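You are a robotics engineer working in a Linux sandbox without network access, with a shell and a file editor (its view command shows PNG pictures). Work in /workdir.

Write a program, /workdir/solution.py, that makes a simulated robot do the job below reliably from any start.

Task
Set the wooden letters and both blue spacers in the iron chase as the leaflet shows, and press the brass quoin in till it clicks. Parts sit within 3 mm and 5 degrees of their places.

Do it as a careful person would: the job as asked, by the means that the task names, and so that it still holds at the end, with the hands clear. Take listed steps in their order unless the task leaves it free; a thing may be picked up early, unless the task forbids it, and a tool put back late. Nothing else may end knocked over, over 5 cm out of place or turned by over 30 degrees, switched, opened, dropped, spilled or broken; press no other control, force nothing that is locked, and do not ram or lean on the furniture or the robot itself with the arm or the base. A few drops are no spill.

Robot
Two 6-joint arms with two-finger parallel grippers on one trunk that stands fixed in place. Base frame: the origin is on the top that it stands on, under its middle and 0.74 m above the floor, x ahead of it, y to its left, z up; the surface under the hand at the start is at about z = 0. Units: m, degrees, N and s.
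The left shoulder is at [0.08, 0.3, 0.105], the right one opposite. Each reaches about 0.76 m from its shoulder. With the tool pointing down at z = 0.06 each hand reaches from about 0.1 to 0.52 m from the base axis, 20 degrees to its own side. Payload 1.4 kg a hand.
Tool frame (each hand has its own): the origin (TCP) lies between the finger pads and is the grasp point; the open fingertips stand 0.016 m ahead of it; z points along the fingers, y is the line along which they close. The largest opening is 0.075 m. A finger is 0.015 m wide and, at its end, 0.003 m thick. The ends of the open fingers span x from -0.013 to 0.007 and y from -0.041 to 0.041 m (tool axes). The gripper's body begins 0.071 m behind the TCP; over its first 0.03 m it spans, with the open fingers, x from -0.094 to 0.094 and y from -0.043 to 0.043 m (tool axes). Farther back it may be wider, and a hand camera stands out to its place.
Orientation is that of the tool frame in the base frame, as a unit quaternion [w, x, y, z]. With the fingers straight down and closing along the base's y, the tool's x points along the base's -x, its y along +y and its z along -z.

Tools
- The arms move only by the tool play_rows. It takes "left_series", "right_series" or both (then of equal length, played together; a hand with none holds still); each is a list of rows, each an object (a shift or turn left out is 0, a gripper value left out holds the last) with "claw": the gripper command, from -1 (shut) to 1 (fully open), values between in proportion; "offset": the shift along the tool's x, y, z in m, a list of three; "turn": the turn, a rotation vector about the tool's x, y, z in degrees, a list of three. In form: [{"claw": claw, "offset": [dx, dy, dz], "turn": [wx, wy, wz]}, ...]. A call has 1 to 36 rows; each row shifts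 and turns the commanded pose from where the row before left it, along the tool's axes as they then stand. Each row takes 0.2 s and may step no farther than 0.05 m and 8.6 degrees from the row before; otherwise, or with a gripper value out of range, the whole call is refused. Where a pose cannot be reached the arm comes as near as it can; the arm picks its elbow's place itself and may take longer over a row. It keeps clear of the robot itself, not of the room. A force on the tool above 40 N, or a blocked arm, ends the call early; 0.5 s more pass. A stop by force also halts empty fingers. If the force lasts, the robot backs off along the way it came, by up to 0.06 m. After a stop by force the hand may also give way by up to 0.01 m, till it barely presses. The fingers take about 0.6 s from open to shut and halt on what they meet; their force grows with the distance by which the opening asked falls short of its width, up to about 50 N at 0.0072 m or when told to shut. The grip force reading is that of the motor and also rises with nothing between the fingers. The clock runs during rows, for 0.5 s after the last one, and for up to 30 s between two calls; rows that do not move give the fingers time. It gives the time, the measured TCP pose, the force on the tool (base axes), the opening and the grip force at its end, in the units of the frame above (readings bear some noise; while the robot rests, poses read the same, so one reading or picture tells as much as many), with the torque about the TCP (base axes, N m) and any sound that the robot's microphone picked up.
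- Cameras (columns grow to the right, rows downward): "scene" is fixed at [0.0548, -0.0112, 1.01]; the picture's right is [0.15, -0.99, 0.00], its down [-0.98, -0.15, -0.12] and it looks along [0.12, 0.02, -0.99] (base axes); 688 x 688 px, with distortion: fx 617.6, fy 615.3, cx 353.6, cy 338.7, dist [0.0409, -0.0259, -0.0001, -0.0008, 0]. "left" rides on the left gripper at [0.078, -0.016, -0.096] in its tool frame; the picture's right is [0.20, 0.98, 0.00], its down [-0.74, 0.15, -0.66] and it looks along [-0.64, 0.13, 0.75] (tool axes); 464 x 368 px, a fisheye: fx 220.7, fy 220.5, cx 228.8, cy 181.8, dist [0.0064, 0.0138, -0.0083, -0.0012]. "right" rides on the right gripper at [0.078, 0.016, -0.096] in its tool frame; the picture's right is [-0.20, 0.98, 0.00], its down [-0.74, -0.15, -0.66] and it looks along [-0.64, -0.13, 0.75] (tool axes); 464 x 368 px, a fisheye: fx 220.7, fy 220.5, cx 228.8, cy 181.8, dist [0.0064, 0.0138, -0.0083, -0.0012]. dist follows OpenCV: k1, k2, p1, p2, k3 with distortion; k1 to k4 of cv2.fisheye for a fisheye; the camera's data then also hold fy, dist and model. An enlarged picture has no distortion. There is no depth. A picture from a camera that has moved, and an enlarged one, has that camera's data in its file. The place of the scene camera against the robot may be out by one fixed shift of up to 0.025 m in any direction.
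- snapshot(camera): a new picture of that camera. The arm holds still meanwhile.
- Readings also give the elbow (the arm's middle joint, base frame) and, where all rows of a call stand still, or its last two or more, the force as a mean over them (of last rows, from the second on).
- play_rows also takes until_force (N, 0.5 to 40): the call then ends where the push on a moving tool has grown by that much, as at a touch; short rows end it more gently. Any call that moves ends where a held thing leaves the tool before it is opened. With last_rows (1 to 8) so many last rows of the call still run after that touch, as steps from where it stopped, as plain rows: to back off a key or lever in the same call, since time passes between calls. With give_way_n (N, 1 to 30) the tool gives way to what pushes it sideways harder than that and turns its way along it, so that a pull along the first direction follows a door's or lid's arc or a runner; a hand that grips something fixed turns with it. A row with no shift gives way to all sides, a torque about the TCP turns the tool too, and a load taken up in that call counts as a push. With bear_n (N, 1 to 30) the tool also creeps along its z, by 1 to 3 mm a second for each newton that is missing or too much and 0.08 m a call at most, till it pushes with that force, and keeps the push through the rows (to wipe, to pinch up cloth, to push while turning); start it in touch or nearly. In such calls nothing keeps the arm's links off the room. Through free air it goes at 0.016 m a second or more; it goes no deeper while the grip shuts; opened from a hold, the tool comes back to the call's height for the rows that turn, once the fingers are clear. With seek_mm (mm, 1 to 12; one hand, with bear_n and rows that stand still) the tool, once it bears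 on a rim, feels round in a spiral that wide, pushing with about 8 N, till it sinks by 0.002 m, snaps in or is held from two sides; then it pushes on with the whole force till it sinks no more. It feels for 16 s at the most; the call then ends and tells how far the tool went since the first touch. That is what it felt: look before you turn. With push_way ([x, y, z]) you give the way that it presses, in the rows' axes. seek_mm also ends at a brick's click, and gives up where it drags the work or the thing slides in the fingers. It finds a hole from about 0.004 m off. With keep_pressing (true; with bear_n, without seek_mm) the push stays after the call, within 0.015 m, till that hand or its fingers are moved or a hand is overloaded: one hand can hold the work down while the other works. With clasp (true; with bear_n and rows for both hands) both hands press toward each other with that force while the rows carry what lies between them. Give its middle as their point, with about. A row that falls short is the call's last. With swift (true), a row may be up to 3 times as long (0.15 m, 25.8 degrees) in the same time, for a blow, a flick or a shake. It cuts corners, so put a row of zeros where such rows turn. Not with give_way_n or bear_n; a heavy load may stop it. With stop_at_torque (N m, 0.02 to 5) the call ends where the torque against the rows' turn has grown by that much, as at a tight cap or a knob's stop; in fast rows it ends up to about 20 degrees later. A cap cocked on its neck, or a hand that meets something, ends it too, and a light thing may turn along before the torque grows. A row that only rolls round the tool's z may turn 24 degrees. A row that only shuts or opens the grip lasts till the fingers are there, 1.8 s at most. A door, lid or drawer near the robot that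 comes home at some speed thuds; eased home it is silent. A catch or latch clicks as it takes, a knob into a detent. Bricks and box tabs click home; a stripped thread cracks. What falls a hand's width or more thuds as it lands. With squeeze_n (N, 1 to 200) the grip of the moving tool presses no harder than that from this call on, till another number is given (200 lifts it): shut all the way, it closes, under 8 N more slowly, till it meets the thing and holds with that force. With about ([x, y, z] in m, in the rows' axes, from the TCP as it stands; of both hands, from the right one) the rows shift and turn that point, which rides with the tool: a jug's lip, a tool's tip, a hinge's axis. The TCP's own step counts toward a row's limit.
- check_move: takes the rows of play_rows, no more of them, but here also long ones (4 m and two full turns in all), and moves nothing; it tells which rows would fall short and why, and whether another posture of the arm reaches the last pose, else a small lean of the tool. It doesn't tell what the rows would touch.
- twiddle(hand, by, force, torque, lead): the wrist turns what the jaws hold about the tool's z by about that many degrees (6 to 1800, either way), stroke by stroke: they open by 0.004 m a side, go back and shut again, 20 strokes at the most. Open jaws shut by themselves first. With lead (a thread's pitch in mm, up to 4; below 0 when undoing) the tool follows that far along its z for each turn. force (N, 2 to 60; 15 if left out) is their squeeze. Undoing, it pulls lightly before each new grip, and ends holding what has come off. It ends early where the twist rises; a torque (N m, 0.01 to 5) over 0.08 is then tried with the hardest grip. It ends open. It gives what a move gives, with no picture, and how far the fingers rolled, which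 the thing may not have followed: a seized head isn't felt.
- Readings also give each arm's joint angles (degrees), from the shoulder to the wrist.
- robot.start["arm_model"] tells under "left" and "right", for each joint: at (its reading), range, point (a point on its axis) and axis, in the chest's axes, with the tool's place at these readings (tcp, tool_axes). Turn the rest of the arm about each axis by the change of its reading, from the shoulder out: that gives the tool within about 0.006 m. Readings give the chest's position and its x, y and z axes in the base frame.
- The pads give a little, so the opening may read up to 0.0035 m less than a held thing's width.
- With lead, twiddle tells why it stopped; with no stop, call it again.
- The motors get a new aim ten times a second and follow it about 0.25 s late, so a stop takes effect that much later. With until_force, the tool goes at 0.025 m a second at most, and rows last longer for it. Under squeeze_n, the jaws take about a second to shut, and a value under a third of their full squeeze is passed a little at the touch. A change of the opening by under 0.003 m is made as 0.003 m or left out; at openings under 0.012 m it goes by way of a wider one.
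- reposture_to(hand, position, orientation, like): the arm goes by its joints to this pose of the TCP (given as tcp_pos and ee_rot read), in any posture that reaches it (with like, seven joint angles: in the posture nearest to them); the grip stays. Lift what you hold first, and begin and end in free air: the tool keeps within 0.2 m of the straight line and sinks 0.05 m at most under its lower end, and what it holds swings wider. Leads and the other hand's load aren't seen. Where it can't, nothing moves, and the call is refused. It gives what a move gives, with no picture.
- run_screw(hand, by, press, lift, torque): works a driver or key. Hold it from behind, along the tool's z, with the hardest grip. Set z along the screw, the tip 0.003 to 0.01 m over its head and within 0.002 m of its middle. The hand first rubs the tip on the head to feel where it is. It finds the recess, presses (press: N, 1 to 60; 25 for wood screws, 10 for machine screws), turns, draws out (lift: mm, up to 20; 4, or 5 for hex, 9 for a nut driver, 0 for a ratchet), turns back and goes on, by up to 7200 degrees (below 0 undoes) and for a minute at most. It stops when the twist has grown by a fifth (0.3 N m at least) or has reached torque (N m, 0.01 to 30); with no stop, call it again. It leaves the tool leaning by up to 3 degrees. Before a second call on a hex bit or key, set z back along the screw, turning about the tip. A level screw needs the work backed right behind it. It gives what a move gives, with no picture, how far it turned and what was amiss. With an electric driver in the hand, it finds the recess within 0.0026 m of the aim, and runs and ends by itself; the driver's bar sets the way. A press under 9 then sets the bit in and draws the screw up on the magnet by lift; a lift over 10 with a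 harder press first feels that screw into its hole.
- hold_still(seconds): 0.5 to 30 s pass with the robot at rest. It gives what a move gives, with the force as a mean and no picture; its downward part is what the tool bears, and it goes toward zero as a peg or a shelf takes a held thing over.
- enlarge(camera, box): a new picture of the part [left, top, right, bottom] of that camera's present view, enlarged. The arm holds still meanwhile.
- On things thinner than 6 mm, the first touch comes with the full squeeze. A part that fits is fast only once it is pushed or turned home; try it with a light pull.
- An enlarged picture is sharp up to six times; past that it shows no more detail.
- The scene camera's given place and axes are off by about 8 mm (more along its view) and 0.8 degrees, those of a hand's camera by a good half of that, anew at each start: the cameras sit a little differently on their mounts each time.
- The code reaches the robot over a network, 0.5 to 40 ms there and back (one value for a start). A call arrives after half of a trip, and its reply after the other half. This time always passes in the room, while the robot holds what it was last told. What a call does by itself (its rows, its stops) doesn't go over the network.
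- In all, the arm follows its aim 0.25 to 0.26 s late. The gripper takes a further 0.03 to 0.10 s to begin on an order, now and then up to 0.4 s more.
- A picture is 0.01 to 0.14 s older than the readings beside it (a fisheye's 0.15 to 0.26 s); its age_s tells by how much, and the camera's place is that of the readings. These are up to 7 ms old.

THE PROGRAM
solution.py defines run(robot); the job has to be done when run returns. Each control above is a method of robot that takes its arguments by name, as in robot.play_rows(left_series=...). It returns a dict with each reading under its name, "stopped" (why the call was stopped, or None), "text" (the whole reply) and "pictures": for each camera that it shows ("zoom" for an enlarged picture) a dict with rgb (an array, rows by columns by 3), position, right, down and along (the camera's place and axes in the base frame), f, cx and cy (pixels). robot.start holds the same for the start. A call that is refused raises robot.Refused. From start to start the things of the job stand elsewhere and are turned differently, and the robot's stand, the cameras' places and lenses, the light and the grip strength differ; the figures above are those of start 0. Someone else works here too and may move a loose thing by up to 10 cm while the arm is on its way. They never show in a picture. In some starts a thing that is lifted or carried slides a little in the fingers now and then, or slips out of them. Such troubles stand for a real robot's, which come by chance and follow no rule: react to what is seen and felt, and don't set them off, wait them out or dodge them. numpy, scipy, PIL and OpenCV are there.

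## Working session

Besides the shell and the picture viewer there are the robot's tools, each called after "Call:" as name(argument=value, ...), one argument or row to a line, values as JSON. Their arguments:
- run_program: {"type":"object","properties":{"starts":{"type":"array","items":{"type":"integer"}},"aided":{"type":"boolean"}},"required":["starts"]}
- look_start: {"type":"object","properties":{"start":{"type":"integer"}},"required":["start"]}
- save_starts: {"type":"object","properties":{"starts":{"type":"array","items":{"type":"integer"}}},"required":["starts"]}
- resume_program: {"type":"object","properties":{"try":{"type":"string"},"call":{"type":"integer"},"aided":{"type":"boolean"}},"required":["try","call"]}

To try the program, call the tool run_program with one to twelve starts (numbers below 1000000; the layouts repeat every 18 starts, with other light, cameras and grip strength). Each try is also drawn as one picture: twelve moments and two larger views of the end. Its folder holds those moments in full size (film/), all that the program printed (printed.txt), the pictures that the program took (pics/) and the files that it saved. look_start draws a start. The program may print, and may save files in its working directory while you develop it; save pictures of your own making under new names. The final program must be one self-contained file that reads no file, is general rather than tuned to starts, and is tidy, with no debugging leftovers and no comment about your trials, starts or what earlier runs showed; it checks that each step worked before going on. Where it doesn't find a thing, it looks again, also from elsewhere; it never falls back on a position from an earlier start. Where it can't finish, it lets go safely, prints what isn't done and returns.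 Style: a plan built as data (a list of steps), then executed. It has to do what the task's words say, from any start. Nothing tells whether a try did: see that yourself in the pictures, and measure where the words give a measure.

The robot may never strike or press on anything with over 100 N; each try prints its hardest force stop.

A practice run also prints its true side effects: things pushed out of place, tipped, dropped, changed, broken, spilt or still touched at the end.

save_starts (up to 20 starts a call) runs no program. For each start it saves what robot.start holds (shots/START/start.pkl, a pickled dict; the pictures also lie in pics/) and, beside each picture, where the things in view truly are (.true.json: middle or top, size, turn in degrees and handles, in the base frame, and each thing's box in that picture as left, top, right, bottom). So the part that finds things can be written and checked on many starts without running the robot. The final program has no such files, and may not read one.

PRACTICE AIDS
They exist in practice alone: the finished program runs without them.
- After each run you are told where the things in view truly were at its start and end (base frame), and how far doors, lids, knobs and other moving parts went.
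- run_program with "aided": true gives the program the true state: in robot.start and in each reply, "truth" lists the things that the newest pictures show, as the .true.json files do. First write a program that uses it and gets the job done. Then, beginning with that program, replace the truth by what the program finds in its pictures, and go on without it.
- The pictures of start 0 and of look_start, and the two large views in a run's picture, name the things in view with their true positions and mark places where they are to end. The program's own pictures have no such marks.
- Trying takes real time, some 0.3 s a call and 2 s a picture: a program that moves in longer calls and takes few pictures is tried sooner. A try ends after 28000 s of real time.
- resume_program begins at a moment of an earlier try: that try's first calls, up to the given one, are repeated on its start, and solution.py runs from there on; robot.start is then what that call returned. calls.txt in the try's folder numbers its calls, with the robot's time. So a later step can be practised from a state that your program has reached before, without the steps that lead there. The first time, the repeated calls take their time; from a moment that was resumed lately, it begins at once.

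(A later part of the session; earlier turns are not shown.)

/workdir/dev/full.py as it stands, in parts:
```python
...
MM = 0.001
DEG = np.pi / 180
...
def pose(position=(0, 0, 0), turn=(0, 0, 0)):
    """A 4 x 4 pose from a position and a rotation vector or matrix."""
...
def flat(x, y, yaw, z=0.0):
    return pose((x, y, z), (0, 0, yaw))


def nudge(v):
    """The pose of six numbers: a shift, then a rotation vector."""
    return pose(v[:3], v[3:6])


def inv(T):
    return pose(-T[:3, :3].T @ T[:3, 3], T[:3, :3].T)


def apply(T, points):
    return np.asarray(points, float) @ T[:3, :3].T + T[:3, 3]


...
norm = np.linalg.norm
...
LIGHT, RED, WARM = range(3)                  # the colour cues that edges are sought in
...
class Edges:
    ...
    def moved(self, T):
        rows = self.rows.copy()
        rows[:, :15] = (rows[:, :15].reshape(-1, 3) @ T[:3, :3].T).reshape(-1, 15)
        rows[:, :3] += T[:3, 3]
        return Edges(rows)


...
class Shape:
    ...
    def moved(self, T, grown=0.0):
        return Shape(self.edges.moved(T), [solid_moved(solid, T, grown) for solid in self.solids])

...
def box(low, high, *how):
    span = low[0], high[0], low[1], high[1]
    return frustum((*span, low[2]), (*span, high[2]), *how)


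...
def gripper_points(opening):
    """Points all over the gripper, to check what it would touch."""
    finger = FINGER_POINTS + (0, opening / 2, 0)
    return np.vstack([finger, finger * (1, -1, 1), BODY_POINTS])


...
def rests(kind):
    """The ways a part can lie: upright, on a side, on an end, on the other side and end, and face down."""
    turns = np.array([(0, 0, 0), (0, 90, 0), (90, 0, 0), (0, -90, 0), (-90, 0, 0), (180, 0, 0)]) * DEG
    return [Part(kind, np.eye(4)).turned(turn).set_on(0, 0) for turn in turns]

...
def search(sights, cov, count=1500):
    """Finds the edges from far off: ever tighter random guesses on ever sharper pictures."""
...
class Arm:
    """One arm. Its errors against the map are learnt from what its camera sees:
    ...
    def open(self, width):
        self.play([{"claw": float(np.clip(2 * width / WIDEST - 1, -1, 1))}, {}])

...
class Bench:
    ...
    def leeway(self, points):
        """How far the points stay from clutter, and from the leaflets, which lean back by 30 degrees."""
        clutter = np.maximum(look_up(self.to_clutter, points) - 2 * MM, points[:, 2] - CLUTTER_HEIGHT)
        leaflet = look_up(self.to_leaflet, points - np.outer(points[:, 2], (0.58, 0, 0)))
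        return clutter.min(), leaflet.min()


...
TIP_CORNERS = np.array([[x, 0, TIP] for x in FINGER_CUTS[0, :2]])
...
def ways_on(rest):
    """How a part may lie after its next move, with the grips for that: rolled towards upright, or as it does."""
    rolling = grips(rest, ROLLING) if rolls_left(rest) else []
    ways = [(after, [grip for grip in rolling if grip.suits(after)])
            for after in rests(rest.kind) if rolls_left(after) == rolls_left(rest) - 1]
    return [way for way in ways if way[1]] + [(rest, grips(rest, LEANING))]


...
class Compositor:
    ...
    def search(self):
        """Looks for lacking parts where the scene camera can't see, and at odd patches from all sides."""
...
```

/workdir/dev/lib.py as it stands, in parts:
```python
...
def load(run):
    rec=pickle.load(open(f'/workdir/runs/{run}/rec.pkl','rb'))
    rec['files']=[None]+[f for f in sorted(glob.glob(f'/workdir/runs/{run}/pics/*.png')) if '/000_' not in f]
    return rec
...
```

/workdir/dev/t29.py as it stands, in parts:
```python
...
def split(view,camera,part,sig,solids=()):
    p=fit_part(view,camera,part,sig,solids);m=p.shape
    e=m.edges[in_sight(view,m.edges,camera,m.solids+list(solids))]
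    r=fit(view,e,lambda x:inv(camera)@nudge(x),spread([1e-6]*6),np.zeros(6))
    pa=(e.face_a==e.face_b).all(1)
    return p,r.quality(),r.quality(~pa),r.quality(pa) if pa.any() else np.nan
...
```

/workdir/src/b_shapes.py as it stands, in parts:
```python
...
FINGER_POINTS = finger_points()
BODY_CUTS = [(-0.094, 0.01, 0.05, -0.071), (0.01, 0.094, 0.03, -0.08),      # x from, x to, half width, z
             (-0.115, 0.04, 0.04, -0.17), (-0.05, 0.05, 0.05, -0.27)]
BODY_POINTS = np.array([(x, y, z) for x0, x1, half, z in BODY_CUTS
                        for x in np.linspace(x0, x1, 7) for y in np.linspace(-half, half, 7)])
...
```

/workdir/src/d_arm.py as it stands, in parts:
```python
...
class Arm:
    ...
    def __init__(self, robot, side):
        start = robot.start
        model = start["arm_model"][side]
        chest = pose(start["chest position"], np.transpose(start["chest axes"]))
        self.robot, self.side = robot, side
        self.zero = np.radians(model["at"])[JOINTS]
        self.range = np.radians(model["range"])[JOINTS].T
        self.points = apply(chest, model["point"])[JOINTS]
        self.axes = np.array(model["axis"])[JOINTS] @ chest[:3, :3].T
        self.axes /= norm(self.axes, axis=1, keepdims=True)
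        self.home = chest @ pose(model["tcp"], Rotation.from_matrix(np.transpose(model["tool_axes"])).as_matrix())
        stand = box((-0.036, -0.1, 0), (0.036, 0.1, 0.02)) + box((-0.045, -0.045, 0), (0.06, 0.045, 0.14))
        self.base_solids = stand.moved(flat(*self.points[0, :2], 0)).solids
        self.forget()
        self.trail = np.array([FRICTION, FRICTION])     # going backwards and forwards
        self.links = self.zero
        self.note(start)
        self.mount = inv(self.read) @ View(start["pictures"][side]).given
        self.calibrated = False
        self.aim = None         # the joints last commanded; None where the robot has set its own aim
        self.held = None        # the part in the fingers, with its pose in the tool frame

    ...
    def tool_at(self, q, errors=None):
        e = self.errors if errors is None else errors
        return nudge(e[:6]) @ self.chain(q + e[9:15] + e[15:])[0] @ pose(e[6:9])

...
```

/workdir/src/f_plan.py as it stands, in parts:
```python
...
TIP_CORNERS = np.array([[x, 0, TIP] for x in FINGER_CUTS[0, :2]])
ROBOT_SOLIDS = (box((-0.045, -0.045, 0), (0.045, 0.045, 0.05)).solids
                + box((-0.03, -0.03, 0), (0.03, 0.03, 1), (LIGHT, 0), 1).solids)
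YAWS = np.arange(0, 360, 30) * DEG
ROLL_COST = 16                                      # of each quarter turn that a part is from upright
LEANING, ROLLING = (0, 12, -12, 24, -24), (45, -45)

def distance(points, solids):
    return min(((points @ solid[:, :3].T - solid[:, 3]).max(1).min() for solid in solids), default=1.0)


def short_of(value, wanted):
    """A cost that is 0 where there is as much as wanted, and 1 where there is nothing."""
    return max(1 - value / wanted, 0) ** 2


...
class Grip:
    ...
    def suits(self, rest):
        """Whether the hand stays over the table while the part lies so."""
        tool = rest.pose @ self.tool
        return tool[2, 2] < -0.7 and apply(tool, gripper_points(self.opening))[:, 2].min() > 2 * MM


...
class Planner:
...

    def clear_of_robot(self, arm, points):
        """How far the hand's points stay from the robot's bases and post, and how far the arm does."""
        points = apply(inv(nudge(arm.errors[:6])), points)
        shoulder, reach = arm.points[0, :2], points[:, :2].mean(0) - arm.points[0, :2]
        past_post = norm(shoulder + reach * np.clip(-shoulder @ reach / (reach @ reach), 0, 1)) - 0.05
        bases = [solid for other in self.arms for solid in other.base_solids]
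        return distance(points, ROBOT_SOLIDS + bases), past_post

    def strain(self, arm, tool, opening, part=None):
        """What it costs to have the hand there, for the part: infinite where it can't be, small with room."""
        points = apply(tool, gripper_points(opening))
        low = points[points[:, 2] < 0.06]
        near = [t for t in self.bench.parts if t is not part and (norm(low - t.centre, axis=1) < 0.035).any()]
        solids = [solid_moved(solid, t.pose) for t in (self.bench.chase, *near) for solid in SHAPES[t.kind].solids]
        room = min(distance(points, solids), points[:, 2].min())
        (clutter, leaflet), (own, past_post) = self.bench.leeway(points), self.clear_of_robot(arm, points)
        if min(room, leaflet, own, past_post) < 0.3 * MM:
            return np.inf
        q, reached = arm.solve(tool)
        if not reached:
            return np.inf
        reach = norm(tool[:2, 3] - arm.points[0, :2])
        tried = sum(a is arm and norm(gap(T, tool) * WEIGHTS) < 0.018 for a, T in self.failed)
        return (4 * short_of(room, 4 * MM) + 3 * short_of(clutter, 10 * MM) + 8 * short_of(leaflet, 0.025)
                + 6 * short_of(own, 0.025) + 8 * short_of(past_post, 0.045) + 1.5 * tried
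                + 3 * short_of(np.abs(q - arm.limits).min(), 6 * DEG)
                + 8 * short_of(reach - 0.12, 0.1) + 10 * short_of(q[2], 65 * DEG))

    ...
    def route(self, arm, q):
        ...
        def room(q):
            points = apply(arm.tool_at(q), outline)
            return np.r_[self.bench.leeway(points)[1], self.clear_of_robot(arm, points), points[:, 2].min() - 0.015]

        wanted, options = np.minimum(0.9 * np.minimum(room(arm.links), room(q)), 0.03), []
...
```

```bash
cd /workdir; cat > dev/t34.py <<'E'
exec(open('dev/lib.py').read())
import re,collections
D=pickle.load(open('runs/025_start13/self.pkl','rb'))
class R: start=D['start']
arm=Arm(R,'left');oth=Arm(R,'right')
print(arm.points,arm.axes,arm.home)
def joints(a,q):
    T,P=np.eye(4),[]
    for point,axis,angle in zip(a.points,a.axes,q-a.zero):
        P.append(apply(T,point));Rm=cv2.Rodrigues(axis*angle)[0];T=T@pose(point-Rm@point,Rm)
    return np.array(P),T@a.home
print(joints(oth,D['other']))
C=collections.Counter();S=[]
for o in D['out']:
    m=re.search(r'\(row (\d+): ([^;]*); short by ([\d.]+)',o['text'])
    why=m.group(2) if m else 'ok';C[why,o['mode']]+=1
    k=int(m.group(1)) if m else 33
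    S.append((why,k,o['qs'],o['lean'],o['mode']))
print(C)
for why,k,qs,lean,mode in S:
    if 'meet' in why and k>10:
        P,T=joints(arm,qs[k]);G=apply(T,gripper_points(0.075))
        line=np.vstack([np.linspace(a,b,12) for a,b in zip(P[1:],P[2:])])
        def near(X,c):
            d=norm(X[:,:2]-c,axis=1);i=d.argmin();return round(d[i]*1000),round(X[i,2]*1000)
        print(why[19:30],mode,lean,'line-post',near(line,(0,0)),'hand-post',near(G,(0,0)),'hand-other',near(G,oth.points[0,:2]),'line-other',near(line,oth.points[0,:2]),'hand-own',near(G,arm.points[0,:2]),(qs[k]/DEG).round())
E
python3 dev/t34.py | cut -c1-220 | head -190
```

```text
[[0.06 0.3  0.06]
 [0.08 0.3  0.1 ]
 [0.19 0.3  0.34]
 [0.44 0.3  0.36]
 [0.48 0.3  0.28]
 [0.44 0.3  0.25]] [[ 0.    0.   -1.  ]
 [ 0.01  1.    0.  ]
 [ 0.01  1.    0.  ]
 [ 0.01  1.    0.  ]
 [ 1.   -0.01 -0.01]
 [ 0.01  0.01  1.  ]] [[-1.   -0.   -0.01  0.4 ]
 [-0.    1.   -0.01  0.29]
 [ 0.01 -0.01 -1.    0.12]
 [ 0.    0.    0.    1.  ]]
(array([[ 0.06, -0.3 ,  0.06],
       [ 0.07, -0.32,  0.1 ],
       [ 0.07, -0.34,  0.37],
       [ 0.16, -0.57,  0.4 ],
       [ 0.18, -0.62,  0.34],
       [ 0.16, -0.59,  0.29]]), array([[-0.33,  0.94,  0.08,  0.16],
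       [ 0.92,  0.34, -0.19, -0.58],
       [-0.2 ,  0.01, -0.98,  0.16],
       [ 0.  ,  0.  ,  0.  ,  1.  ]]))
Counter({('ok', 2): 107, ('ok', 1): 93, ('ok', 0): 87, ("the arm would meet the robot's body", 0): 53, ("the arm would meet the robot's body", 1): 39, ("the arm would meet the robot's body", 2): 33, ('the arm would meet 
the robot's 0 -12 line-post (123, 313) hand-post (12, 114) hand-other (232, 107) line-other (261, 230) hand-own (251, 107) [ 78.  11. 107.  58. 101.  70.]
the other a 1 -52 line-post (92, 266) hand-post (111, 212) hand-other (49, 239) line-other (72, 248) hand-own (402, 212) [ 84.  53.  48.  36. 122.  30.]
the robot's 1 -52 line-post (69, 247) hand-post (5, 228) hand-other (113, 112) line-other (203, 214) hand-own (227, 176) [ 88.  17. 116.   0. 114.  21.]
the robot's 0 -24 line-post (88, 208) hand-post (33, 107) hand-other (329, 107) line-other (362, 208) hand-own (137, 80) [ 89. -15. 138.  52.  67. -76.]
the robot's 0 24 line-post (44, 252) hand-post (2, 165) hand-other (245, 272) line-other (267, 173) hand-own (208, 97) [ 93.  13. 116.  61. 111. -63.]
the robot's 1 -52 line-post (68, 276) hand-post (34, 177) hand-other (79, 85) line-other (127, 196) hand-own (336, 164) [ 89.  33.  92.  21. 131.  44.]
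the robot's 2 -24 line-post (274, 338) hand-post (293, 284) hand-other (572, 284) line-other (580, 338) hand-own (47, 284) [-16. -28. 142.  43.  89.  -2.]
the robot's 0 24 line-post (198, 203) hand-post (123, 130) hand-other (413, 103) line-other (444, 203) hand-own (58, 125) [ 63. -22. 141.  75.  71.  53.]
the robot's 1 24 line-post (87, 259) hand-post (146, 264) hand-other (68, 271) line-other (89, 175) hand-own (432, 264) [  85.   53.   55.   67.  113. -102.]
the robot's 1 -24 line-post (99, 287) hand-post (81, 266) hand-other (71, 100) line-other (108, 221) hand-own (357, 266) [ 83.  45.  61.  55. 106.  39.]
the robot's 0 0 line-post (33, 246) hand-post (7, 150) hand-other (266, 249) line-other (305, 246) hand-own (136, 159) [ 95.  -2. 117.  65.  90. -34.]
the robot's 0 0 line-post (112, 339) hand-post (2, 175) hand-other (239, 149) line-other (266, 262) hand-own (228, 365) [ 80.   8. 103.  69.  90.  62.]
the robot's 2 12 line-post (272, 362) hand-post (314, 129) hand-other (587, 129) line-other (570, 362) hand-own (30, 129) [-50. -13. 141.  63.  86.  19.]
the robot's 0 -52 line-post (208, 163) hand-post (116, 125) hand-other (369, 38) line-other (462, 163) hand-own (13, 195) [ 57. -42. 160.  16.  70. -18.]
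the robot's 2 -24 line-post (212, 271) hand-post (142, 159) hand-other (377, 188) line-other (448, 271) hand-own (29, 314) [ 58. -33. 137.  53.  88.  -6.]
the robot's 0 38 line-post (214, 109) hand-post (112, 80) hand-other (371, 39) line-other (413, 200) hand-own (110, 24) [ 53.  13. 130.  68.  68.  31.]
the robot's 1 24 line-post (7, 269) hand-post (125, 100) hand-other (42, 128) line-other (128, 211) hand-own (426, 100) [101.  53.  46.  79. 114. -94.]
the robot's 2 24 line-post (303, 299) hand-post (247, 192) hand-other (494, 192) line-other (566, 222) hand-own (72, 317) [  20.  -35.  146.   64.  113. -104.]
the robot's 1 12 line-post (70, 282) hand-post (103, 79) hand-other (100, 70) line-other (119, 182) hand-own (379, 73) [ 88.  42.  73.  66. 102. -87.]
the robot's 0 24 line-post (16, 308) hand-post (5, 338) hand-other (242, 325) line-other (274, 220) hand-own (175, 209) [ 99.  12. 105.  81. 105. -38.]
the robot's 1 12 line-post (50, 288) hand-post (105, 90) hand-other (83, 91) line-other (107, 203) hand-own (392, 93) [ 92.  44.  63.  73. 102. -87.]
the robot's 0 -24 line-post (234, 193) hand-post (149, 158) hand-other (416, 158) line-other (482, 238) hand-own (33, 297) [ 50. -38. 146.  54.  76. -36.]
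the robot's 0 -52 line-post (113, 158) hand-post (31, 116) hand-other (230, 35) line-other (326, 158) hand-own (126, 173) [ 76.  -5. 141.  -1.  62. -25.]
the robot's 2 -12 line-post (282, 303) hand-post (233, 347) hand-other (505, 347) line-other (588, 303) hand-own (7, 354) [-12. -44. 138.  76.  97.  35.]
the other a 1 -52 line-post (130, 287) hand-post (204, 112) hand-other (58, 203) line-other (137, 201) hand-own (403, 213) [ 76.  46.  58.  45.  47. -48.]
the robot's 2 12 line-post (213, 330) hand-post (337, 99) hand-other (596, 141) line-other (519, 330) hand-own (65, 86) [-48. -32. 148.  63.  79.  90.]
the robot's 2 24 line-post (298, 364) hand-post (254, 193) hand-other (537, 193) line-other (598, 364) hand-own (17, 193) [ -6. -11. 134.  81.  84.  13.]
the robot's 0 -24 line-post (51, 272) hand-post (3, 203) hand-other (189, 145) line-other (247, 228) hand-own (180, 270) [ 92.   7. 117.  34.  99.  21.]
the other a 1 -24 line-post (103, 277) hand-post (165, 91) hand-other (42, 148) line-other (108, 223) hand-own (395, 271) [ 82.  50.  50.  67.  69. -58.]
the robot's 2 0 line-post (306, 308) hand-post (263, 101) hand-other (501, 200) line-other (581, 257) hand-own (61, 84) [ 14. -27. 147.  60.  90. -53.]
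the robot's 1 -12 line-post (74, 299) hand-post (22, 88) hand-other (99, 118) line-other (144, 209) hand-own (295, 283) [87. 32. 85. 52. 94. 19.]
the robot's 0 -24 line-post (43, 324) hand-post (7, 303) hand-other (95, 180) line-other (148, 262) hand-own (281, 303) [93. 27. 82. 48. 99. 21.]
the robot's 1 -52 line-post (108, 284) hand-post (96, 279) hand-other (100, 67) line-other (189, 188) hand-own (251, 200) [ 81.  20. 106.   5.  72. -15.]
the robot's 2 24 line-post (213, 341) hand-post (364, 132) hand-other (649, 132) line-other (503, 341) hand-own (62, 119) [-93. -26. 142.  74.  70.  64.]
the robot's 2 -12 line-post (305, 329) hand-post (235, 181) hand-other (509, 282) line-other (570, 229) hand-own (49, 146) [ 17. -37. 136.  80.  78. -84.]
the robot's 0 12 line-post (127, 222) hand-post (88, 115) hand-other (394, 115) line-other (429, 222) hand-own (86, 129) [122. -16. 133.  71.  98. -44.]
the robot's 2 12 line-post (221, 346) hand-post (359, 89) hand-other (620, 132) line-other (520, 346) hand-own (71, 85) [-67. -24. 147.  61.  79.  67.]
the robot's 2 24 line-post (289, 365) hand-post (268, 143) hand-other (543, 143) line-other (587, 365) hand-own (26, 137) [-31. -10. 145.  68.  82.  19.]
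the robot's 1 -52 line-post (9, 292) hand-post (51, 265) hand-other (80, 67) line-other (171, 188) hand-own (313, 200) [103.  29.  92.  19. 125.  33.]
the robot's 2 -52 line-post (294, 194) hand-post (200, 159) hand-other (454, 72) line-other (554, 194) hand-own (47, 284) [ 16. -53. 154.  47.  47. -47.]
the robot's 2 -52 line-post (263, 196) hand-post (301, 207) hand-other (577, 55) line-other (566, 219) hand-own (7, 234) [-19. -62. 169.  24.  68. -19.]
the robot's 0 -12 line-post (157, 247) hand-post (94, 328) hand-other (395, 126) line-other (424, 247) hand-own (80, 130) [ 78. -30. 137.  72. 102.  87.]
the robot's 1 -24 line-post (85, 301) hand-post (46, 275) hand-other (82, 115) line-other (116, 228) hand-own (346, 275) [ 85.  39.  70.  56. 109.  50.]
the robot's 0 38 line-post (180, 126) hand-post (51, 40) hand-other (208, 40) line-other (317, 155) hand-own (265, 55) [ 64.  18. 116.  45.  53.  92.]
the robot's 0 24 line-post (67, 176) hand-post (54, 281) hand-other (345, 71) line-other (371, 176) hand-own (128, 85) [103.  -8. 138.  57. 112. -71.]
the robot's 1 -52 line-post (100, 258) hand-post (28, 170) hand-other (78, 107) line-other (173, 158) hand-own (272, 170) [ 82.  26. 105.  -3.  97.   6.]
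the robot's 0 24 line-post (119, 176) hand-post (4, 174) hand-other (265, 127) line-other (322, 209) hand-own (198, 99) [ 76.  -1. 124.  55.  66.  93.]
the robot's 1 -12 line-post (77, 304) hand-post (66, 328) hand-other (63, 163) line-other (100, 253) hand-own (350, 328) [87. 44. 54. 73. 98. 40.]
the robot's 2 0 line-post (291, 316) hand-post (234, 119) hand-other (495, 119) line-other (596, 274) hand-own (50, 309) [ -7. -28. 145.  63.  90.  45.]
the robot's 0 0 line-post (41, 252) hand-post (12, 157) hand-other (318, 157) line-other (345, 252) hand-own (132, 356) [102.  -9. 122.  67.  90. -49.]
the robot's 2 -24 line-post (187, 326) hand-post (324, 307) hand-other (616, 307) line-other (489, 326) hand-own (20, 307) [-66. -33. 139.  52.  82. -18.]
the robot's 0 0 line-post (58, 289) hand-post (106, 98) hand-other (78, 98) line-other (102, 211) hand-own (382, 98) [ 90.  45.  61.  75.  90. -69.]
the robot's 1 -52 line-post (64, 287) hand-post (35, 226) hand-other (48, 67) line-other (139, 188) hand-own (288, 200) [89. 27. 97.  5. 82. -6.]
the other a 1 -52 line-post (131, 289) hand-post (176, 131) hand-other (50, 81) line-other (148, 203) hand-own (419, 229) [ 76.  46.  56.  59.  41. -65.]
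the robot's 2 -52 line-post (243, 210) hand-post (189, 69) hand-other (409, 121) line-other (492, 210) hand-own (7, 184) [ 49. -46. 164.  11.  98.   6.]
the robot's 0 24 line-post (108, 136) hand-post (47, 59) hand-other (233, 143) line-other (275, 152) hand-own (138, 145) [ 81.  19. 113.  72.  89.   2.]
the other a 1 -52 line-post (123, 304) hand-post (127, 226) hand-other (52, 163) line-other (147, 214) hand-own (329, 226) [ 78.  35.  78.  17.  76. -11.]
the robot's 0 24 line-post (48, 272) hand-post (8, 263) hand-other (177, 61) line-other (201, 171) hand-own (299, 61) [ 92.  24. 103.  53. 114. -90.]
the robot's 1 -12 line-post (58, 291) hand-post (66, 284) hand-other (62, 119) line-other (104, 210) hand-own (333, 284) [ 90.  41.  70.  58.  85. -23.]
the robot's 0 0 line-post (131, 236) hand-post (5, 109) hand-other (268, 299) line-other (321, 196) hand-own (193, 83) [ 76.   1. 126.  53.  90.  99.]
the robot's 2 12 line-post (291, 363) hand-post (278, 128) hand-other (560, 128) line-other (591, 363) hand-own (22, 128) [-16. -12. 141.  63.  88.   9.]
the robot's 1 24 line-post (28, 305) hand-post (38, 102) hand-other (132, 129) line-other (212, 210) hand-own (344, 102) [106.  32.  82.  68. 114. -87.]
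the robot's 2 -24 line-post (289, 250) hand-post (280, 117) hand-other (533, 147) line-other (594, 300) hand-own (50, 304) [ -8. -41. 149.  60.  69. -59.]
the robot's 0 0 line-post (51, 293) hand-post (41, 101) hand-other (134, 84) line-other (163, 197) hand-own (334, 84) [ 92.  30.  88.  62.  90. -98.]
the robot's 2 -52 line-post (227, 243) hand-post (235, 218) hand-other (510, 218) line-other (526, 243) hand-own (7, 283) [-31. -58. 155.  35. 110.  17.]
the robot's 0 0 line-post (89, 324) hand-post (18, 130) hand-other (186, 246) line-other (230, 242) hand-own (195, 156) [84. 15. 99. 66. 90. 17.]
the robot's 0 24 line-post (6, 270) hand-post (3, 316) hand-other (256, 192) line-other (299, 201) hand-own (113, 193) [100.  10. 112.  81.  92.  -5.]
the robot's 1 -24 line-post (96, 292) hand-post (139, 91) hand-other (49, 145) line-other (115, 220) hand-own (376, 269) [ 83.  43.  63.  62.  69. -61.]
the robot's 1 12 line-post (64, 278) hand-post (123, 189) hand-other (65, 88) line-other (89, 202) hand-own (412, 87) [ 89.  48.  57.  73. 102. -99.]
the robot's 1 -24 line-post (64, 315) hand-post (104, 328) hand-other (55, 177) line-other (109, 256) hand-own (333, 301) [ 89.  37.  67.  59.  73. -43.]
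the robot's 0 -12 line-post (136, 251) hand-post (102, 163) hand-other (388, 163) line-other (434, 251) hand-own (57, 335) [100. -35. 139.  69. 100.  54.]
the robot's 0 -24 line-post (69, 261) hand-post (9, 149) hand-other (285, 178) line-other (339, 261) hand-own (92, 302) [ 91. -16. 130.  43.  95.  11.]
the robot's 1 -52 line-post (63, 270) hand-post (10, 292) hand-other (122, 78) line-other (221, 200) hand-own (205, 213) [ 89.   9. 117.   4. 103.  11.]
the robot's 2 -12 line-post (257, 317) hand-post (263, 334) hand-other (538, 139) line-other (563, 317) hand-own (55, 131) [-22. -36. 138.  72. 101.  61.]
the robot's 2 12 line-post (269, 328) hand-post (276, 147) hand-other (506, 147) line-other (575, 328) hand-own (65, 90) [-18. -32. 148.  64.  78.  92.]
the robot's 2 0 line-post (290, 279) hand-post (212, 89) hand-other (486, 89) line-other (538, 201) hand-own (16, 115) [ 30. -34. 149.  65.  90.  22.]
the robot's 0 -24 line-post (107, 331) hand-post (8, 330) hand-other (231, 159) line-other (262, 267) hand-own (223, 316) [ 81.   5. 107.  56. 111.  59.]
the other a 1 -52 line-post (108, 290) hand-post (100, 220) hand-other (44, 139) line-other (114, 261) hand-own (366, 220) [81. 43. 66. 20. 95.  4.]
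the robot's 2 38 line-post (300, 312) hand-post (240, 264) hand-other (475, 264) line-other (556, 168) hand-own (56, 124) [ 22. -12. 142.  77. 118. -42.]
the robot's 1 -52 line-post (148, 280) hand-post (197, 58) hand-other (89, 24) line-other (182, 146) hand-own (355, 158) [ 72.  39.  84.  20.  51. -40.]
the robot's 2 0 line-post (295, 318) hand-post (226, 248) hand-other (477, 248) line-other (548, 244) hand-own (53, 132) [ 27. -36. 140.  76.  90. -97.]
the robot's 1 -52 line-post (108, 276) hand-post (94, 183) hand-other (91, 169) line-other (113, 218) hand-own (381, 183) [ 81.  45.  68.  27. 127.  36.]
the robot's 1 12 line-post (44, 285) hand-post (86, 80) hand-other (97, 80) line-other (120, 191) hand-own (370, 94) [ 93.  42.  69.  71. 102. -76.]
the robot's 0 0 line-post (77, 329) hand-post (13, 137) hand-other (175, 253) line-other (212, 249) hand-own (212, 163) [87. 18. 94. 69. 90.  3.]
the robot's 1 -52 line-post (138, 283) hand-post (202, 260) hand-other (59, 48) line-other (157, 169) hand-own (361, 181) [ 74.  41.  76.  21.  56. -32.]
the robot's 0 12 line-post (241, 205) hand-post (153, 135) hand-other (428, 133) line-other (473, 228) hand-own (57, 135) [ 49. -23. 136.  76.  82.  44.]
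the robot's 1 -12 line-post (80, 286) hand-post (130, 97) hand-other (53, 130) line-other (97, 216) hand-own (386, 295) [ 86.  47.  57.  71.  79. -64.]
the robot's 2 38 line-post (123, 163) hand-post (104, 297) hand-other (401, 79) line-other (428, 163) hand-own (72, 99) [113. -13. 144.  71. 121. -52.]
the robot's 1 -52 line-post (77, 247) hand-post (7, 218) hand-other (161, 117) line-other (213, 196) hand-own (257, 166) [ 87.  16. 116.  14. 131.  45.]
the robot's 0 38 line-post (54, 164) hand-post (15, 266) hand-other (318, 256) line-other (347, 164) hand-own (129, 119) [ 97.   1. 132.  68. 122. -55.]
the robot's 1 -52 line-post (137, 280) hand-post (157, 92) hand-other (71, 28) line-other (170, 150) hand-own (397, 188) [ 75.  42.  76.  44.  41. -66.]
the robot's 1 -52 line-post (86, 230) hand-post (8, 223) hand-other (141, 122) line-other (227, 209) hand-own (207, 171) [ 85.  13. 122.  -2. 114.  21.]
the robot's 0 0 line-post (46, 251) hand-post (4, 254) hand-other (310, 254) line-other (351, 251) hand-own (89, 164) [103. -11. 123.  67.  90. -25.]
the robot's 2 24 line-post (105, 253) hand-post (49, 261) hand-other (238, 137) line-other (273, 147) hand-own (148, 139) [ 81.  19. 114.  69. 100. -25.]
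the robot's 0 -12 line-post (112, 203) hand-post (69, 118) hand-other (365, 95) line-other (395, 203) hand-own (99, 81) [ 90. -22. 143.  56.  78. -76.]
the robot's 1 0 line-post (55, 290) hand-post (102, 98) hand-other (80, 98) line-other (104, 211) hand-own (378, 314) [ 91.  44.  62.  74.  90. -66.]
the robot's 1 -52 line-post (102, 296) hand-post (86, 220) hand-other (44, 73) line-other (143, 194) hand-own (300, 206) [82. 29. 91.  8. 79. -9.]
the robot's 0 0 line-post (86, 286) hand-post (6, 215) hand-other (234, 215) line-other (271, 212) hand-own (207, 315) [ 85.   7. 115.  57.  90. -58.]
the robot's 1 -52 line-post (8, 284) hand-post (123, 100) hand-other (57, 137) line-other (150, 202) hand-own (421, 100) [103.  47.  57.  70. 142.  82.]
the robot's 1 -52 line-post (73, 238) hand-post (7, 215) hand-other (129, 115) line-other (209, 199) hand-own (233, 163) [ 88.  17. 118.   2. 121.  29.]
the robot's 0 -12 line-post (144, 258) hand-post (107, 268) hand-other (379, 167) line-other (421, 258) hand-own (21, 333) [ 84. -33. 137.  65.  84. -29.]
the robot's 1 -52 line-post (76, 275) hand-post (24, 181) hand-other (51, 135) line-other (135, 220) hand-own (297, 181) [ 87.  30.  95.   7. 114.  21.]
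the robot's 0 12 line-post (297, 300) hand-post (150, 154) hand-other (412, 154) line-other (548, 203) hand-own (69, 106) [ 25. -28. 144.  68.  79.  71.]
the robot's 2 -12 line-post (261, 301) hand-post (199, 112) hand-other (414, 140) line-other (477, 231) hand-own (65, 111) [ 43. -21. 138.  52.  88.  -9.]
the robot's 1 -24 line-post (66, 314) hand-post (105, 121) hand-other (64, 148) line-other (110, 253) hand-own (352, 301) [ 89.  38.  65.  64.  70. -56.]
the robot's 0 0 line-post (74, 198) hand-post (29, 202) hand-other (320, 202) line-other (355, 198) hand-own (67, 112) [ 92. -11. 136.  55.  90.  -4.]
the robot's 2 38 line-post (310, 105) hand-post (258, 20) hand-other (526, 75) line-other (600, 105) hand-own (28, 149) [  2.   8. 140.  70.  85.   7.]
the robot's 0 0 line-post (94, 295) hand-post (27, 119) hand-other (218, 218) line-other (261, 214) hand-own (200, 128) [ 83.  10. 112.  58.  90. -45.]
the robot's 1 -52 line-post (106, 294) hand-post (90, 205) hand-other (44, 72) line-other (144, 193) hand-own (304, 205) [81. 30. 91.  8. 80. -8.]
the robot's 0 0 line-post (84, 291) hand-post (37, 100) hand-other (179, 100) line-other (205, 196) hand-own (289, 83) [ 85.  22. 100.  58.  90. -77.]
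the robot's 0 -52 line-post (101, 234) hand-post (2, 230) hand-other (251, 74) line-other (279, 201) hand-own (224, 230) [ 82.   4. 127.  26. 136.  59.]
the robot's 1 24 line-post (9, 280) hand-post (40, 282) hand-other (121, 94) line-other (184, 178) hand-own (341, 67) [100.  31.  92.  54. 114. -98.]
the robot's 2 24 line-post (323, 105) hand-post (361, 141) hand-other (653, 141) line-other (615, 105) hand-own (55, 141) [-46.   1. 135.  66.  98. -19.]
the robot's 0 -52 line-post (263, 215) hand-post (176, 177) hand-other (417, 89) line-other (512, 215) hand-own (24, 271) [ 36. -48. 150.  34.  64. -25.]
the robot's 0 -24 line-post (47, 269) hand-post (13, 147) hand-other (275, 190) line-other (334, 269) hand-own (125, 316) [ 96. -13. 124.  53. 107.  46.]
the robot's 0 0 line-post (50, 200) hand-post (8, 204) hand-other (302, 204) line-other (336, 200) hand-own (128, 304) [ 95.  -6. 131.  55.  90. -44.]
the robot's 2 -12 line-post (305, 321) hand-post (287, 117) hand-other (528, 124) line-other (596, 311) hand-own (30, 312) [  7. -31. 141.  59.  84. -30.]
the robot's 1 -24 line-post (77, 310) hand-post (64, 301) hand-other (50, 177) line-other (99, 260) hand-own (336, 301) [ 87.  39.  64.  53.  86. -10.]
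the robot's 2 0 line-post (278, 340) hand-post (327, 89) hand-other (586, 89) line-other (584, 340) hand-own (48, 305) [-14. -27. 146.  61.  90. -42.]
the robot's 0 -24 line-post (16, 297) hand-post (9, 301) hand-other (146, 137) line-other (203, 210) hand-own (299, 261) [ 99.  22.  98.  51. 112.  67.]
the other a 1 -24 line-post (81, 274) hand-post (88, 319) hand-other (27, 163) line-other (71, 275) hand-own (372, 319) [ 86.  56.  29.  75. 104.  34.]
the robot's 0 38 line-post (140, 105) hand-post (43, 76) hand-other (315, 232) line-other (339, 116) hand-own (145, 76) [ 71.  16. 127.  64.  62.  44.]
```

```bash
cd /workdir; python3 - <<'E'
import re
s=open('src/b_shapes.py').read()
old=s[s.index("BODY_CUTS = "):s.index("BODY_POINTS")]
new='''BODY_CUTS = [(-0.094, -0.05, 0.05, -0.048), (-0.094, 0.01, 0.05, -0.071),   # x from, x to, half width, z
             (0.01, 0.094, 0.03, -0.092), (-0.115, 0.112, 0.04, -0.125),
             (-0.115, 0.04, 0.04, -0.17), (-0.05, 0.05, 0.05, -0.27)]
'''
open('src/b_shapes.py','w').write(s.replace(old,new))
E
cat > dev/t35.py <<'E'
exec(open('dev/t34.py').read().split("for why,k,qs,lean,mode in S:")[0].replace('print(','(lambda *a:0)('))
from scipy.optimize import differential_evolution
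def feats(q):
    P,T=joints(arm,q);G=apply(T,gripper_points(0.075))[::1]
    G=np.vstack([G[:-len(BODY_POINTS):25],G[-len(BODY_POINTS):]])
    line=np.vstack([np.linspace(a,b,10) for a,b in zip(P[1:],P[2:])])
    return G,line,T
B=[feats(qs[k])+(lean,) for why,k,qs,lean,mode in S if 'meet' in why and k>10]
Fr=[feats(qs[j])+(lean,) for why,k,qs,lean,mode in S if k>13 for j in ([k-3] if 'meet' in why else [33,25] if why=='ok' else [])]
print(len(B),len(Fr))
def rooms(f):
    G,line,T,lean=f
    return [norm(G[:,:2]-arm.points[0,:2],axis=1).min(),norm(G[:,:2]-oth.points[0,:2],axis=1).min(),norm(G[:,:2],axis=1).min(),norm(line[:,:2],axis=1).min(),norm(line[:,:2]-oth.points[0,:2],axis=1).min()]
b=np.array([rooms(f) for f in B]);fr=np.array([rooms(f) for f in Fr])
for th in [(0.075,0.075,0.045,0.08,0.1),(0.075,0.075,0.045,0.09,0),(0.08,0.08,0.05,0.09,0),(0.07,0.07,0.05,0.08,0),(0.09,0.09,0.06,0.09,0)]:
    miss=(b>th).all(1);print(th,'missed',miss.sum(),'excluded free',(fr<th).any(1).sum(),[(B[i][3],(b[i]*1000).round().tolist()) for i in np.flatnonzero(miss)])
E
python3 dev/t35.py
```

```text
122 687
(0.075, 0.075, 0.045, 0.08, 0.1) missed 14 excluded free 239 [(np.int64(38), [112.0, 374.0, 119.0, 214.0, 413.0]), (np.int64(-52), [251.0, 92.0, 96.0, 108.0, 189.0]), (np.int64(12), [89.0, 394.0, 88.0, 127.0, 429.0]), (np.int64(12), [77.0, 607.0, 353.0, 221.0, 520.0]), (np.int64(-12), [86.0, 400.0, 94.0, 157.0, 424.0]), (np.int64(-24), [346.0, 83.0, 46.0, 85.0, 116.0]), (np.int64(38), [265.0, 208.0, 53.0, 180.0, 317.0]), (np.int64(24), [139.0, 233.0, 58.0, 108.0, 275.0]), (np.int64(-52), [355.0, 84.0, 205.0, 148.0, 182.0]), (np.int64(-52), [381.0, 91.0, 94.0, 108.0, 113.0]), (np.int64(24), [143.0, 238.0, 49.0, 105.0, 273.0]), (np.int64(-12), [111.0, 365.0, 68.0, 112.0, 395.0]),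 (np.int64(12), [76.0, 399.0, 141.0, 297.0, 548.0]), (np.int64(38), [154.0, 315.0, 56.0, 140.0, 339.0])]
(0.075, 0.075, 0.045, 0.09, 0) missed 13 excluded free 246 [(np.int64(38), [112.0, 374.0, 119.0, 214.0, 413.0]), (np.int64(-52), [251.0, 92.0, 96.0, 108.0, 189.0]), (np.int64(12), [89.0, 394.0, 88.0, 127.0, 429.0]), (np.int64(12), [77.0, 607.0, 353.0, 221.0, 520.0]), (np.int64(-12), [86.0, 400.0, 94.0, 157.0, 424.0]), (np.int64(38), [265.0, 208.0, 53.0, 180.0, 317.0]), (np.int64(24), [139.0, 233.0, 58.0, 108.0, 275.0]), (np.int64(-52), [355.0, 84.0, 205.0, 148.0, 182.0]), (np.int64(-52), [381.0, 91.0, 94.0, 108.0, 113.0]), (np.int64(24), [143.0, 238.0, 49.0, 105.0, 273.0]), (np.int64(-12), [111.0, 365.0, 68.0, 112.0, 395.0]), (np.int64(12), [76.0, 399.0, 141.0, 297.0, 548.0]), (np.int64(38), [154.0, 315.0, 56.0, 140.0, 339.0])]
(0.08, 0.08, 0.05, 0.09, 0) missed 10 excluded free 268 [(np.int64(38), [112.0, 374.0, 119.0, 214.0, 413.0]), (np.int64(-52), [251.0, 92.0, 96.0, 108.0, 189.0]), (np.int64(12), [89.0, 394.0, 88.0, 127.0, 429.0]), (np.int64(-12), [86.0, 400.0, 94.0, 157.0, 424.0]), (np.int64(38), [265.0, 208.0, 53.0, 180.0, 317.0]), (np.int64(24), [139.0, 233.0, 58.0, 108.0, 275.0]), (np.int64(-52), [355.0, 84.0, 205.0, 148.0, 182.0]), (np.int64(-52), [381.0, 91.0, 94.0, 108.0, 113.0]), (np.int64(-12), [111.0, 365.0, 68.0, 112.0, 395.0]), (np.int64(38), [154.0, 315.0, 56.0, 140.0, 339.0])]
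(0.07, 0.07, 0.05, 0.08, 0) missed 15 excluded free 235 [(np.int64(-24), [357.0, 71.0, 81.0, 98.0, 108.0]), (np.int64(38), [112.0, 374.0, 119.0, 214.0, 413.0]), (np.int64(24), [72.0, 494.0, 247.0, 303.0, 566.0]), (np.int64(-52), [251.0, 92.0, 96.0, 108.0, 189.0]), (np.int64(12), [89.0, 394.0, 88.0, 127.0, 429.0]), (np.int64(12), [77.0, 607.0, 353.0, 221.0, 520.0]), (np.int64(-12), [86.0, 400.0, 94.0, 157.0, 424.0]), (np.int64(38), [265.0, 208.0, 53.0, 180.0, 317.0]), (np.int64(24), [139.0, 233.0, 58.0, 108.0, 275.0]), (np.int64(-52), [355.0, 84.0, 205.0, 148.0, 182.0]), (np.int64(-52), [381.0, 91.0, 94.0, 108.0, 113.0]), (np.int64(38), [72.0, 401.0, 104.0, 123.0, 428.0]), (np.int64(-12), [111.0, 365.0, 68.0, 112.0, 395.0]), (np.int64(12), [76.0, 399.0, 141.0, 297.0, 548.0]), (np.int64(38), [154.0, 315.0, 56.0, 140.0, 339.0])]
(0.09, 0.09, 0.06, 0.09, 0) missed 4 excluded free 314 [(np.int64(38), [112.0, 374.0, 119.0, 214.0, 413.0]), (np.int64(-52), [251.0, 92.0, 96.0, 108.0, 189.0]), (np.int64(-52), [381.0, 91.0, 94.0, 108.0, 113.0]), (np.int64(-12), [111.0, 365.0, 68.0, 112.0, 395.0])]
```

```bash
cd /workdir; python3 - <<'E'
def sub(f,a,b):
    s=open(f).read();assert s.count(a)==1,(f,a,s.count(a));open(f,'w').write(s.replace(a,b))
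f='src/f_plan.py'
sub(f,'''ROBOT_SOLIDS = (box((-0.045, -0.045, 0), (0.045, 0.045, 0.05)).solids
                + box((-0.03, -0.03, 0), (0.03, 0.03, 1), (LIGHT, 0), 1).solids)
''','''WRIST = np.array([-0.044, 0, -0.165])               # in the tool frame
POST, SHOULDER = 0.045, 0.06                        # radii of the camera's post and of each arm's base
''')
sub(f,"LEANING, ROLLING = (0, 12, -12, 24, -24), (45, -45)","LEANING, ROLLING = (0, 12, -12, 24, -24), (38, -52) # degrees; the gripper's housing limits the lean to its side")
sub(f,"tool[2, 2] < -0.7 and","tool[2, 2] < -0.6 and")
s=open(f).read()
old=s[s.index("    def clear_of_robot"):s.index("    def strain")]
sub(f,old,'''    def clear_of_robot(self, arm, tool, points):
        """How far the hand's points stay from the robot's bases and post, and how far the arm does from the post."""
        to_robot, shoulder = inv(nudge(arm.errors[:6])), arm.points[0, :2]
        points, reach = apply(to_robot, points), apply(to_robot @ tool, WRIST)[:2] - shoulder
        rooms = [norm(points[:, :2], axis=1).min() - POST]
        for other in self.arms:
            rooms += [distance(points, other.plate), norm(points[:, :2] - other.points[0, :2], axis=1).min() - SHOULDER]
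        nearest = shoulder + reach * np.clip(-shoulder @ reach / (reach @ reach), 0, 1)
        return min(rooms), norm(nearest) - POST - 0.01

''')
sub(f,"self.bench.leeway(points), self.clear_of_robot(arm, points)","self.bench.leeway(points), self.clear_of_robot(arm, tool, points)")
sub(f,'''        return (4 * short_of(room, 4 * MM) + 3 * short_of(clutter, 10 * MM) + 8 * short_of(leaflet, 0.025)
                + 6 * short_of(own, 0.025) + 8 * short_of(past_post, 0.045) + 1.5 * tried
                + 3 * short_of(np.abs(q - arm.limits).min(), 6 * DEG)
''','''        return (4 * short_of(room, 4 * MM) + 3 * short_of(clutter, 10 * MM) + 25 * short_of(clutter, 2 * MM)
                + 8 * short_of(leaflet, 0.025) + 8 * short_of(own, 0.035) + 8 * short_of(past_post, 0.045)
                + 2 * tried ** 2 + 3 * short_of(np.abs(q - arm.limits).min(), 6 * DEG)
''')
sub(f,'''            points = apply(arm.tool_at(q), outline)
            return np.r_[self.bench.leeway(points)[1], self.clear_of_robot(arm, points), points[:, 2].min() - 0.015]
''','''            tool = arm.tool_at(q)
            points = apply(tool, outline)
            own, past_post = self.clear_of_robot(arm, tool, points)
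            return np.array([self.bench.leeway(points)[1], own, past_post, points[:, 2].min() - 0.015])
''')
f='src/d_arm.py'
sub(f,'''        stand = box((-0.036, -0.1, 0), (0.036, 0.1, 0.02)) + box((-0.045, -0.045, 0), (0.06, 0.045, 0.14))
        self.base_solids = stand.moved(flat(*self.points[0, :2], 0)).solids
''','''        self.plate = box((-0.036, -0.1, 0), (0.036, 0.1, 0.02)).moved(flat(*self.points[0, :2], 0)).solids
''')
E
grep -n "base_solids\|ROBOT_SOLIDS" src/*.py; ls dev; cat dev/t30.py; python3 -c "
import pickle;s=pickle.load(open('shots/3/start.pkl','rb'));print(s.keys())"; ls shots/3 shots/3/pics
```

```text
base.py
bundle.py
cal.pkl
d9.pkl
exp_hull.py
exp_self.py
full.py
lib.py
meas1.py
meas2.py
mounts.pkl
sets.pkl
sum.sh
t1.py
t10.py
t11.py
t12.py
t13.py
t14.py
t15.py
t16.py
t17.py
t18.py
t19.py
t2.py
t20.py
t21.py
t22.py
t23.py
t24.py
t25.py
t26.py
t27.py
t28.py
t29.py
t3.py
t30.py
t31.py
t32.py
t33.py
t34.py
t35.py
t4.py
t5.py
t6.py
t7.py
t8.py
t9.py
z_debug.py
z_exp.py
z_survey.py
exec(open('/workdir/dev/lib.py').read())
for k in 'spacer','I','A':
  for r in rests(k)[1:3]:
    a,gs=ways_on(r)[0];print(k,r.pose[2,:3].round())
    for g in gs[:9]:
        T0=r.pose@g.tool;T1=a.pose@g.tool
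        print('  ',round(g.cost,1),g.opening,'camera low' if T0[2,0]<0 else 'back low  ','tip',(apply(g.tool,TIP_CORNERS).mean(0)-(0,0,.01))*1000,'clear',[round(apply(T,gripper_points(g.opening))[:,2].min()*1000,1) for T in (T0,T1)])
dict_keys(['stopped', 'text', 'time_s', 'left_tcp_pos', 'left_ee_rot', 'left_contact_force', 'left_moment', 'left_width', 'left_grip_force', 'left_joint angles', 'left_elbow', 'right_tcp_pos', 'right_ee_rot', 'right_contact_force', 'right_moment', 'right_width', 'right_grip_force', 'right_joint angles', 'right_elbow', 'chest position', 'chest axes', 'pictures', 'arm_model'])
shots/3:
pics
start.pkl

shots/3/pics:
000_left.json
000_left.png
000_left.true.json
000_right.json
000_right.png
000_right.true.json
000_scene.json
000_scene.png
000_scene.true.json
```

```bash
cd /workdir; cat > dev/t30.py <<'E'
exec(open('/workdir/dev/lib.py').read())
for k in 'spacer','I','A','quoin':
  for r in [rests(k)[i] for i in (1,2,5)]:
    W=ways_on(r);a,gs=W[0];print(k,r.pose[2,:3].round(),[len(w[1]) for w in W])
    for g in gs[:4]:
        T0=r.pose@g.tool;T1=a.pose@g.tool
        print('  ',round(g.cost,1),round(g.opening*1000),'camera low' if T0[2,0]<0 else 'back low  ','tip',(apply(g.tool,TIP_CORNERS).mean(0)-(0,0,.01))*1000,'clear',[round(apply(T,gripper_points(g.opening))[:,2].min()*1000,1) for T in (T0,T1)])
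E
python3 dev/t30.py
```

```text
spacer [-1.  0.  0.] [240]
   0.0 48 back low   tip [-2.5   0.   -4.15] clear [np.float64(13.5), np.float64(13.5)]
   0.0 48 back low   tip [-2.5  -0.    4.15] clear [np.float64(13.5), np.float64(13.5)]
   0.0 32 camera low tip [-2.5   4.15  0.  ] clear [np.float64(13.5), np.float64(13.5)]
   0.0 32 camera low tip [-2.5  -4.15  0.  ] clear [np.float64(13.5), np.float64(13.5)]
spacer [0. 1. 0.] [240]
   0.0 34 back low   tip [-0.    9.5  -4.15] clear [np.float64(27.5), np.float64(27.5)]
   0.0 34 back low   tip [-0.    9.5   4.15] clear [np.float64(27.5), np.float64(27.5)]
   0.0 32 camera low tip [ 4.15  9.5  -0.  ] clear [np.float64(27.5), np.float64(27.5)]
   0.0 32 back low   tip [-4.15  9.5   0.  ] clear [np.float64(27.5), np.float64(27.5)]
spacer [ 0.  0. -1.] [6, 24, 6, 24, 240]
   11.4 48 camera low tip [ 0.14  0.   -6.11] clear [np.float64(9.4), np.float64(2.7)]
   11.4 48 camera low tip [ 0.14  0.   -2.11] clear [np.float64(5.4), np.float64(2.7)]
   12.0 42 camera low tip [ 0.14  0.   -6.11] clear [np.float64(9.4), np.float64(2.7)]
   12.0 42 camera low tip [ 0.14  0.   -2.11] clear [np.float64(5.4), np.float64(2.7)]
I [-1.  0.  0.] [6, 240]
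   11.4 48 camera low tip [-2.01  0.    1.26] clear [np.float64(1.2), np.float64(3.1)]
   11.4 48 camera low tip [1.99 0.   1.26] clear [np.float64(-2.8), np.float64(3.1)]
   12.0 42 camera low tip [-2.01  0.    1.26] clear [np.float64(1.2), np.float64(3.1)]
   12.0 42 camera low tip [1.99 0.   1.26] clear [np.float64(-2.8), np.float64(3.1)]
I [0. 1. 0.] [6, 240]
   11.4 24 camera low tip [ 0.   14.11  1.26] clear [np.float64(25.4), np.float64(3.1)]
   11.4 24 camera low tip [ 0.   10.11  1.26] clear [np.float64(21.4), np.float64(3.1)]
   12.0 18 camera low tip [ 0.   14.11  1.26] clear [np.float64(25.4), np.float64(3.1)]
   12.0 18 camera low tip [ 0.   10.11  1.26] clear [np.float64(21.4), np.float64(3.1)]
I [ 0.  0. -1.] [24, 24, 240]
   5.6 24 back low   tip [-0.  -8.5 -5.1] clear [np.float64(9.8), np.float64(2.8)]
   5.6 24 back low   tip [-0.  -8.5 -1.1] clear [np.float64(5.8), np.float64(2.8)]
   6.2 18 back low   tip [-0.  -8.5 -5.1] clear [np.float64(9.8), np.float64(2.8)]
   6.2 18 back low   tip [-0.  -8.5 -1.1] clear [np.float64(5.8), np.float64(2.8)]
A [-1.  0.  0.] [6, 240]
   11.4 48 camera low tip [-10.81   0.     1.26] clear [np.float64(18.8), np.float64(3.1)]
   11.4 48 camera low tip [-6.81  0.    1.26] clear [np.float64(14.8), np.float64(3.1)]
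   12.0 42 camera low tip [-10.81   0.     1.26] clear [np.float64(18.8), np.float64(3.1)]
   12.0 42 camera low tip [-6.81  0.    1.26] clear [np.float64(14.8), np.float64(3.1)]
A [0. 1. 0.] [6, 240]
   11.4 41 camera low tip [ 0.   14.11  1.26] clear [np.float64(25.4), np.float64(3.1)]
   11.4 41 camera low tip [ 0.   10.11  1.26] clear [np.float64(21.4), np.float64(3.1)]
   12.0 35 camera low tip [ 0.   14.11  1.26] clear [np.float64(25.4), np.float64(3.1)]
   12.0 35 camera low tip [ 0.   10.11  1.26] clear [np.float64(21.4), np.float64(3.1)]
A [ 0.  0. -1.] [18, 24, 18, 24, 240]
   6.4 48 back low   tip [ 4.5  0.  -5.1] clear [np.float64(9.8), np.float64(3.5)]
   6.4 48 back low   tip [ 4.5  0.  -1.1] clear [np.float64(5.8), np.float64(3.5)]
   7.0 42 back low   tip [ 4.5  0.  -5.1] clear [np.float64(9.8), np.float64(3.5)]
   7.0 42 back low   tip [ 4.5  0.  -1.1] clear [np.float64(5.8), np.float64(3.5)]
quoin [-1.  0.  0.] [240]
   0.0 48 back low   tip [-1.5   0.   -4.15] clear [np.float64(11.5), np.float64(11.5)]
   0.0 48 back low   tip [-1.5  -0.    4.15] clear [np.float64(11.5), np.float64(11.5)]
   0.0 32 camera low tip [-1.5   4.15  0.  ] clear [np.float64(11.5), np.float64(11.5)]
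   0.0 32 camera low tip [-1.5  -4.15  0.  ] clear [np.float64(11.5), np.float64(11.5)]
quoin [0. 1. 0.] [240]
   0.0 32 back low   tip [-0.    9.5  -4.15] clear [np.float64(27.5), np.float64(27.5)]
   0.0 32 back low   tip [-0.    9.5   4.15] clear [np.float64(27.5), np.float64(27.5)]
   0.0 32 camera low tip [ 4.15  9.5  -0.  ] clear [np.float64(27.5), np.float64(27.5)]
   0.0 32 back low   tip [-4.15  9.5   0.  ] clear [np.float64(27.5), np.float64(27.5)]
quoin [ 0.  0. -1.] [24, 24, 240]
   5.6 32 back low   tip [-0.  -8.5 -5.1] clear [np.float64(7.0), np.float64(2.8)]
   5.6 32 back low   tip [-0.  -8.5 -1.1] clear [np.float64(3.0), np.float64(2.8)]
   6.2 26 back low   tip [-0.  -8.5 -5.1] clear [np.float64(7.0), np.float64(2.8)]
   6.2 26 back low   tip [-0.  -8.5 -1.1] clear [np.float64(3.0), np.float64(2.8)]
```

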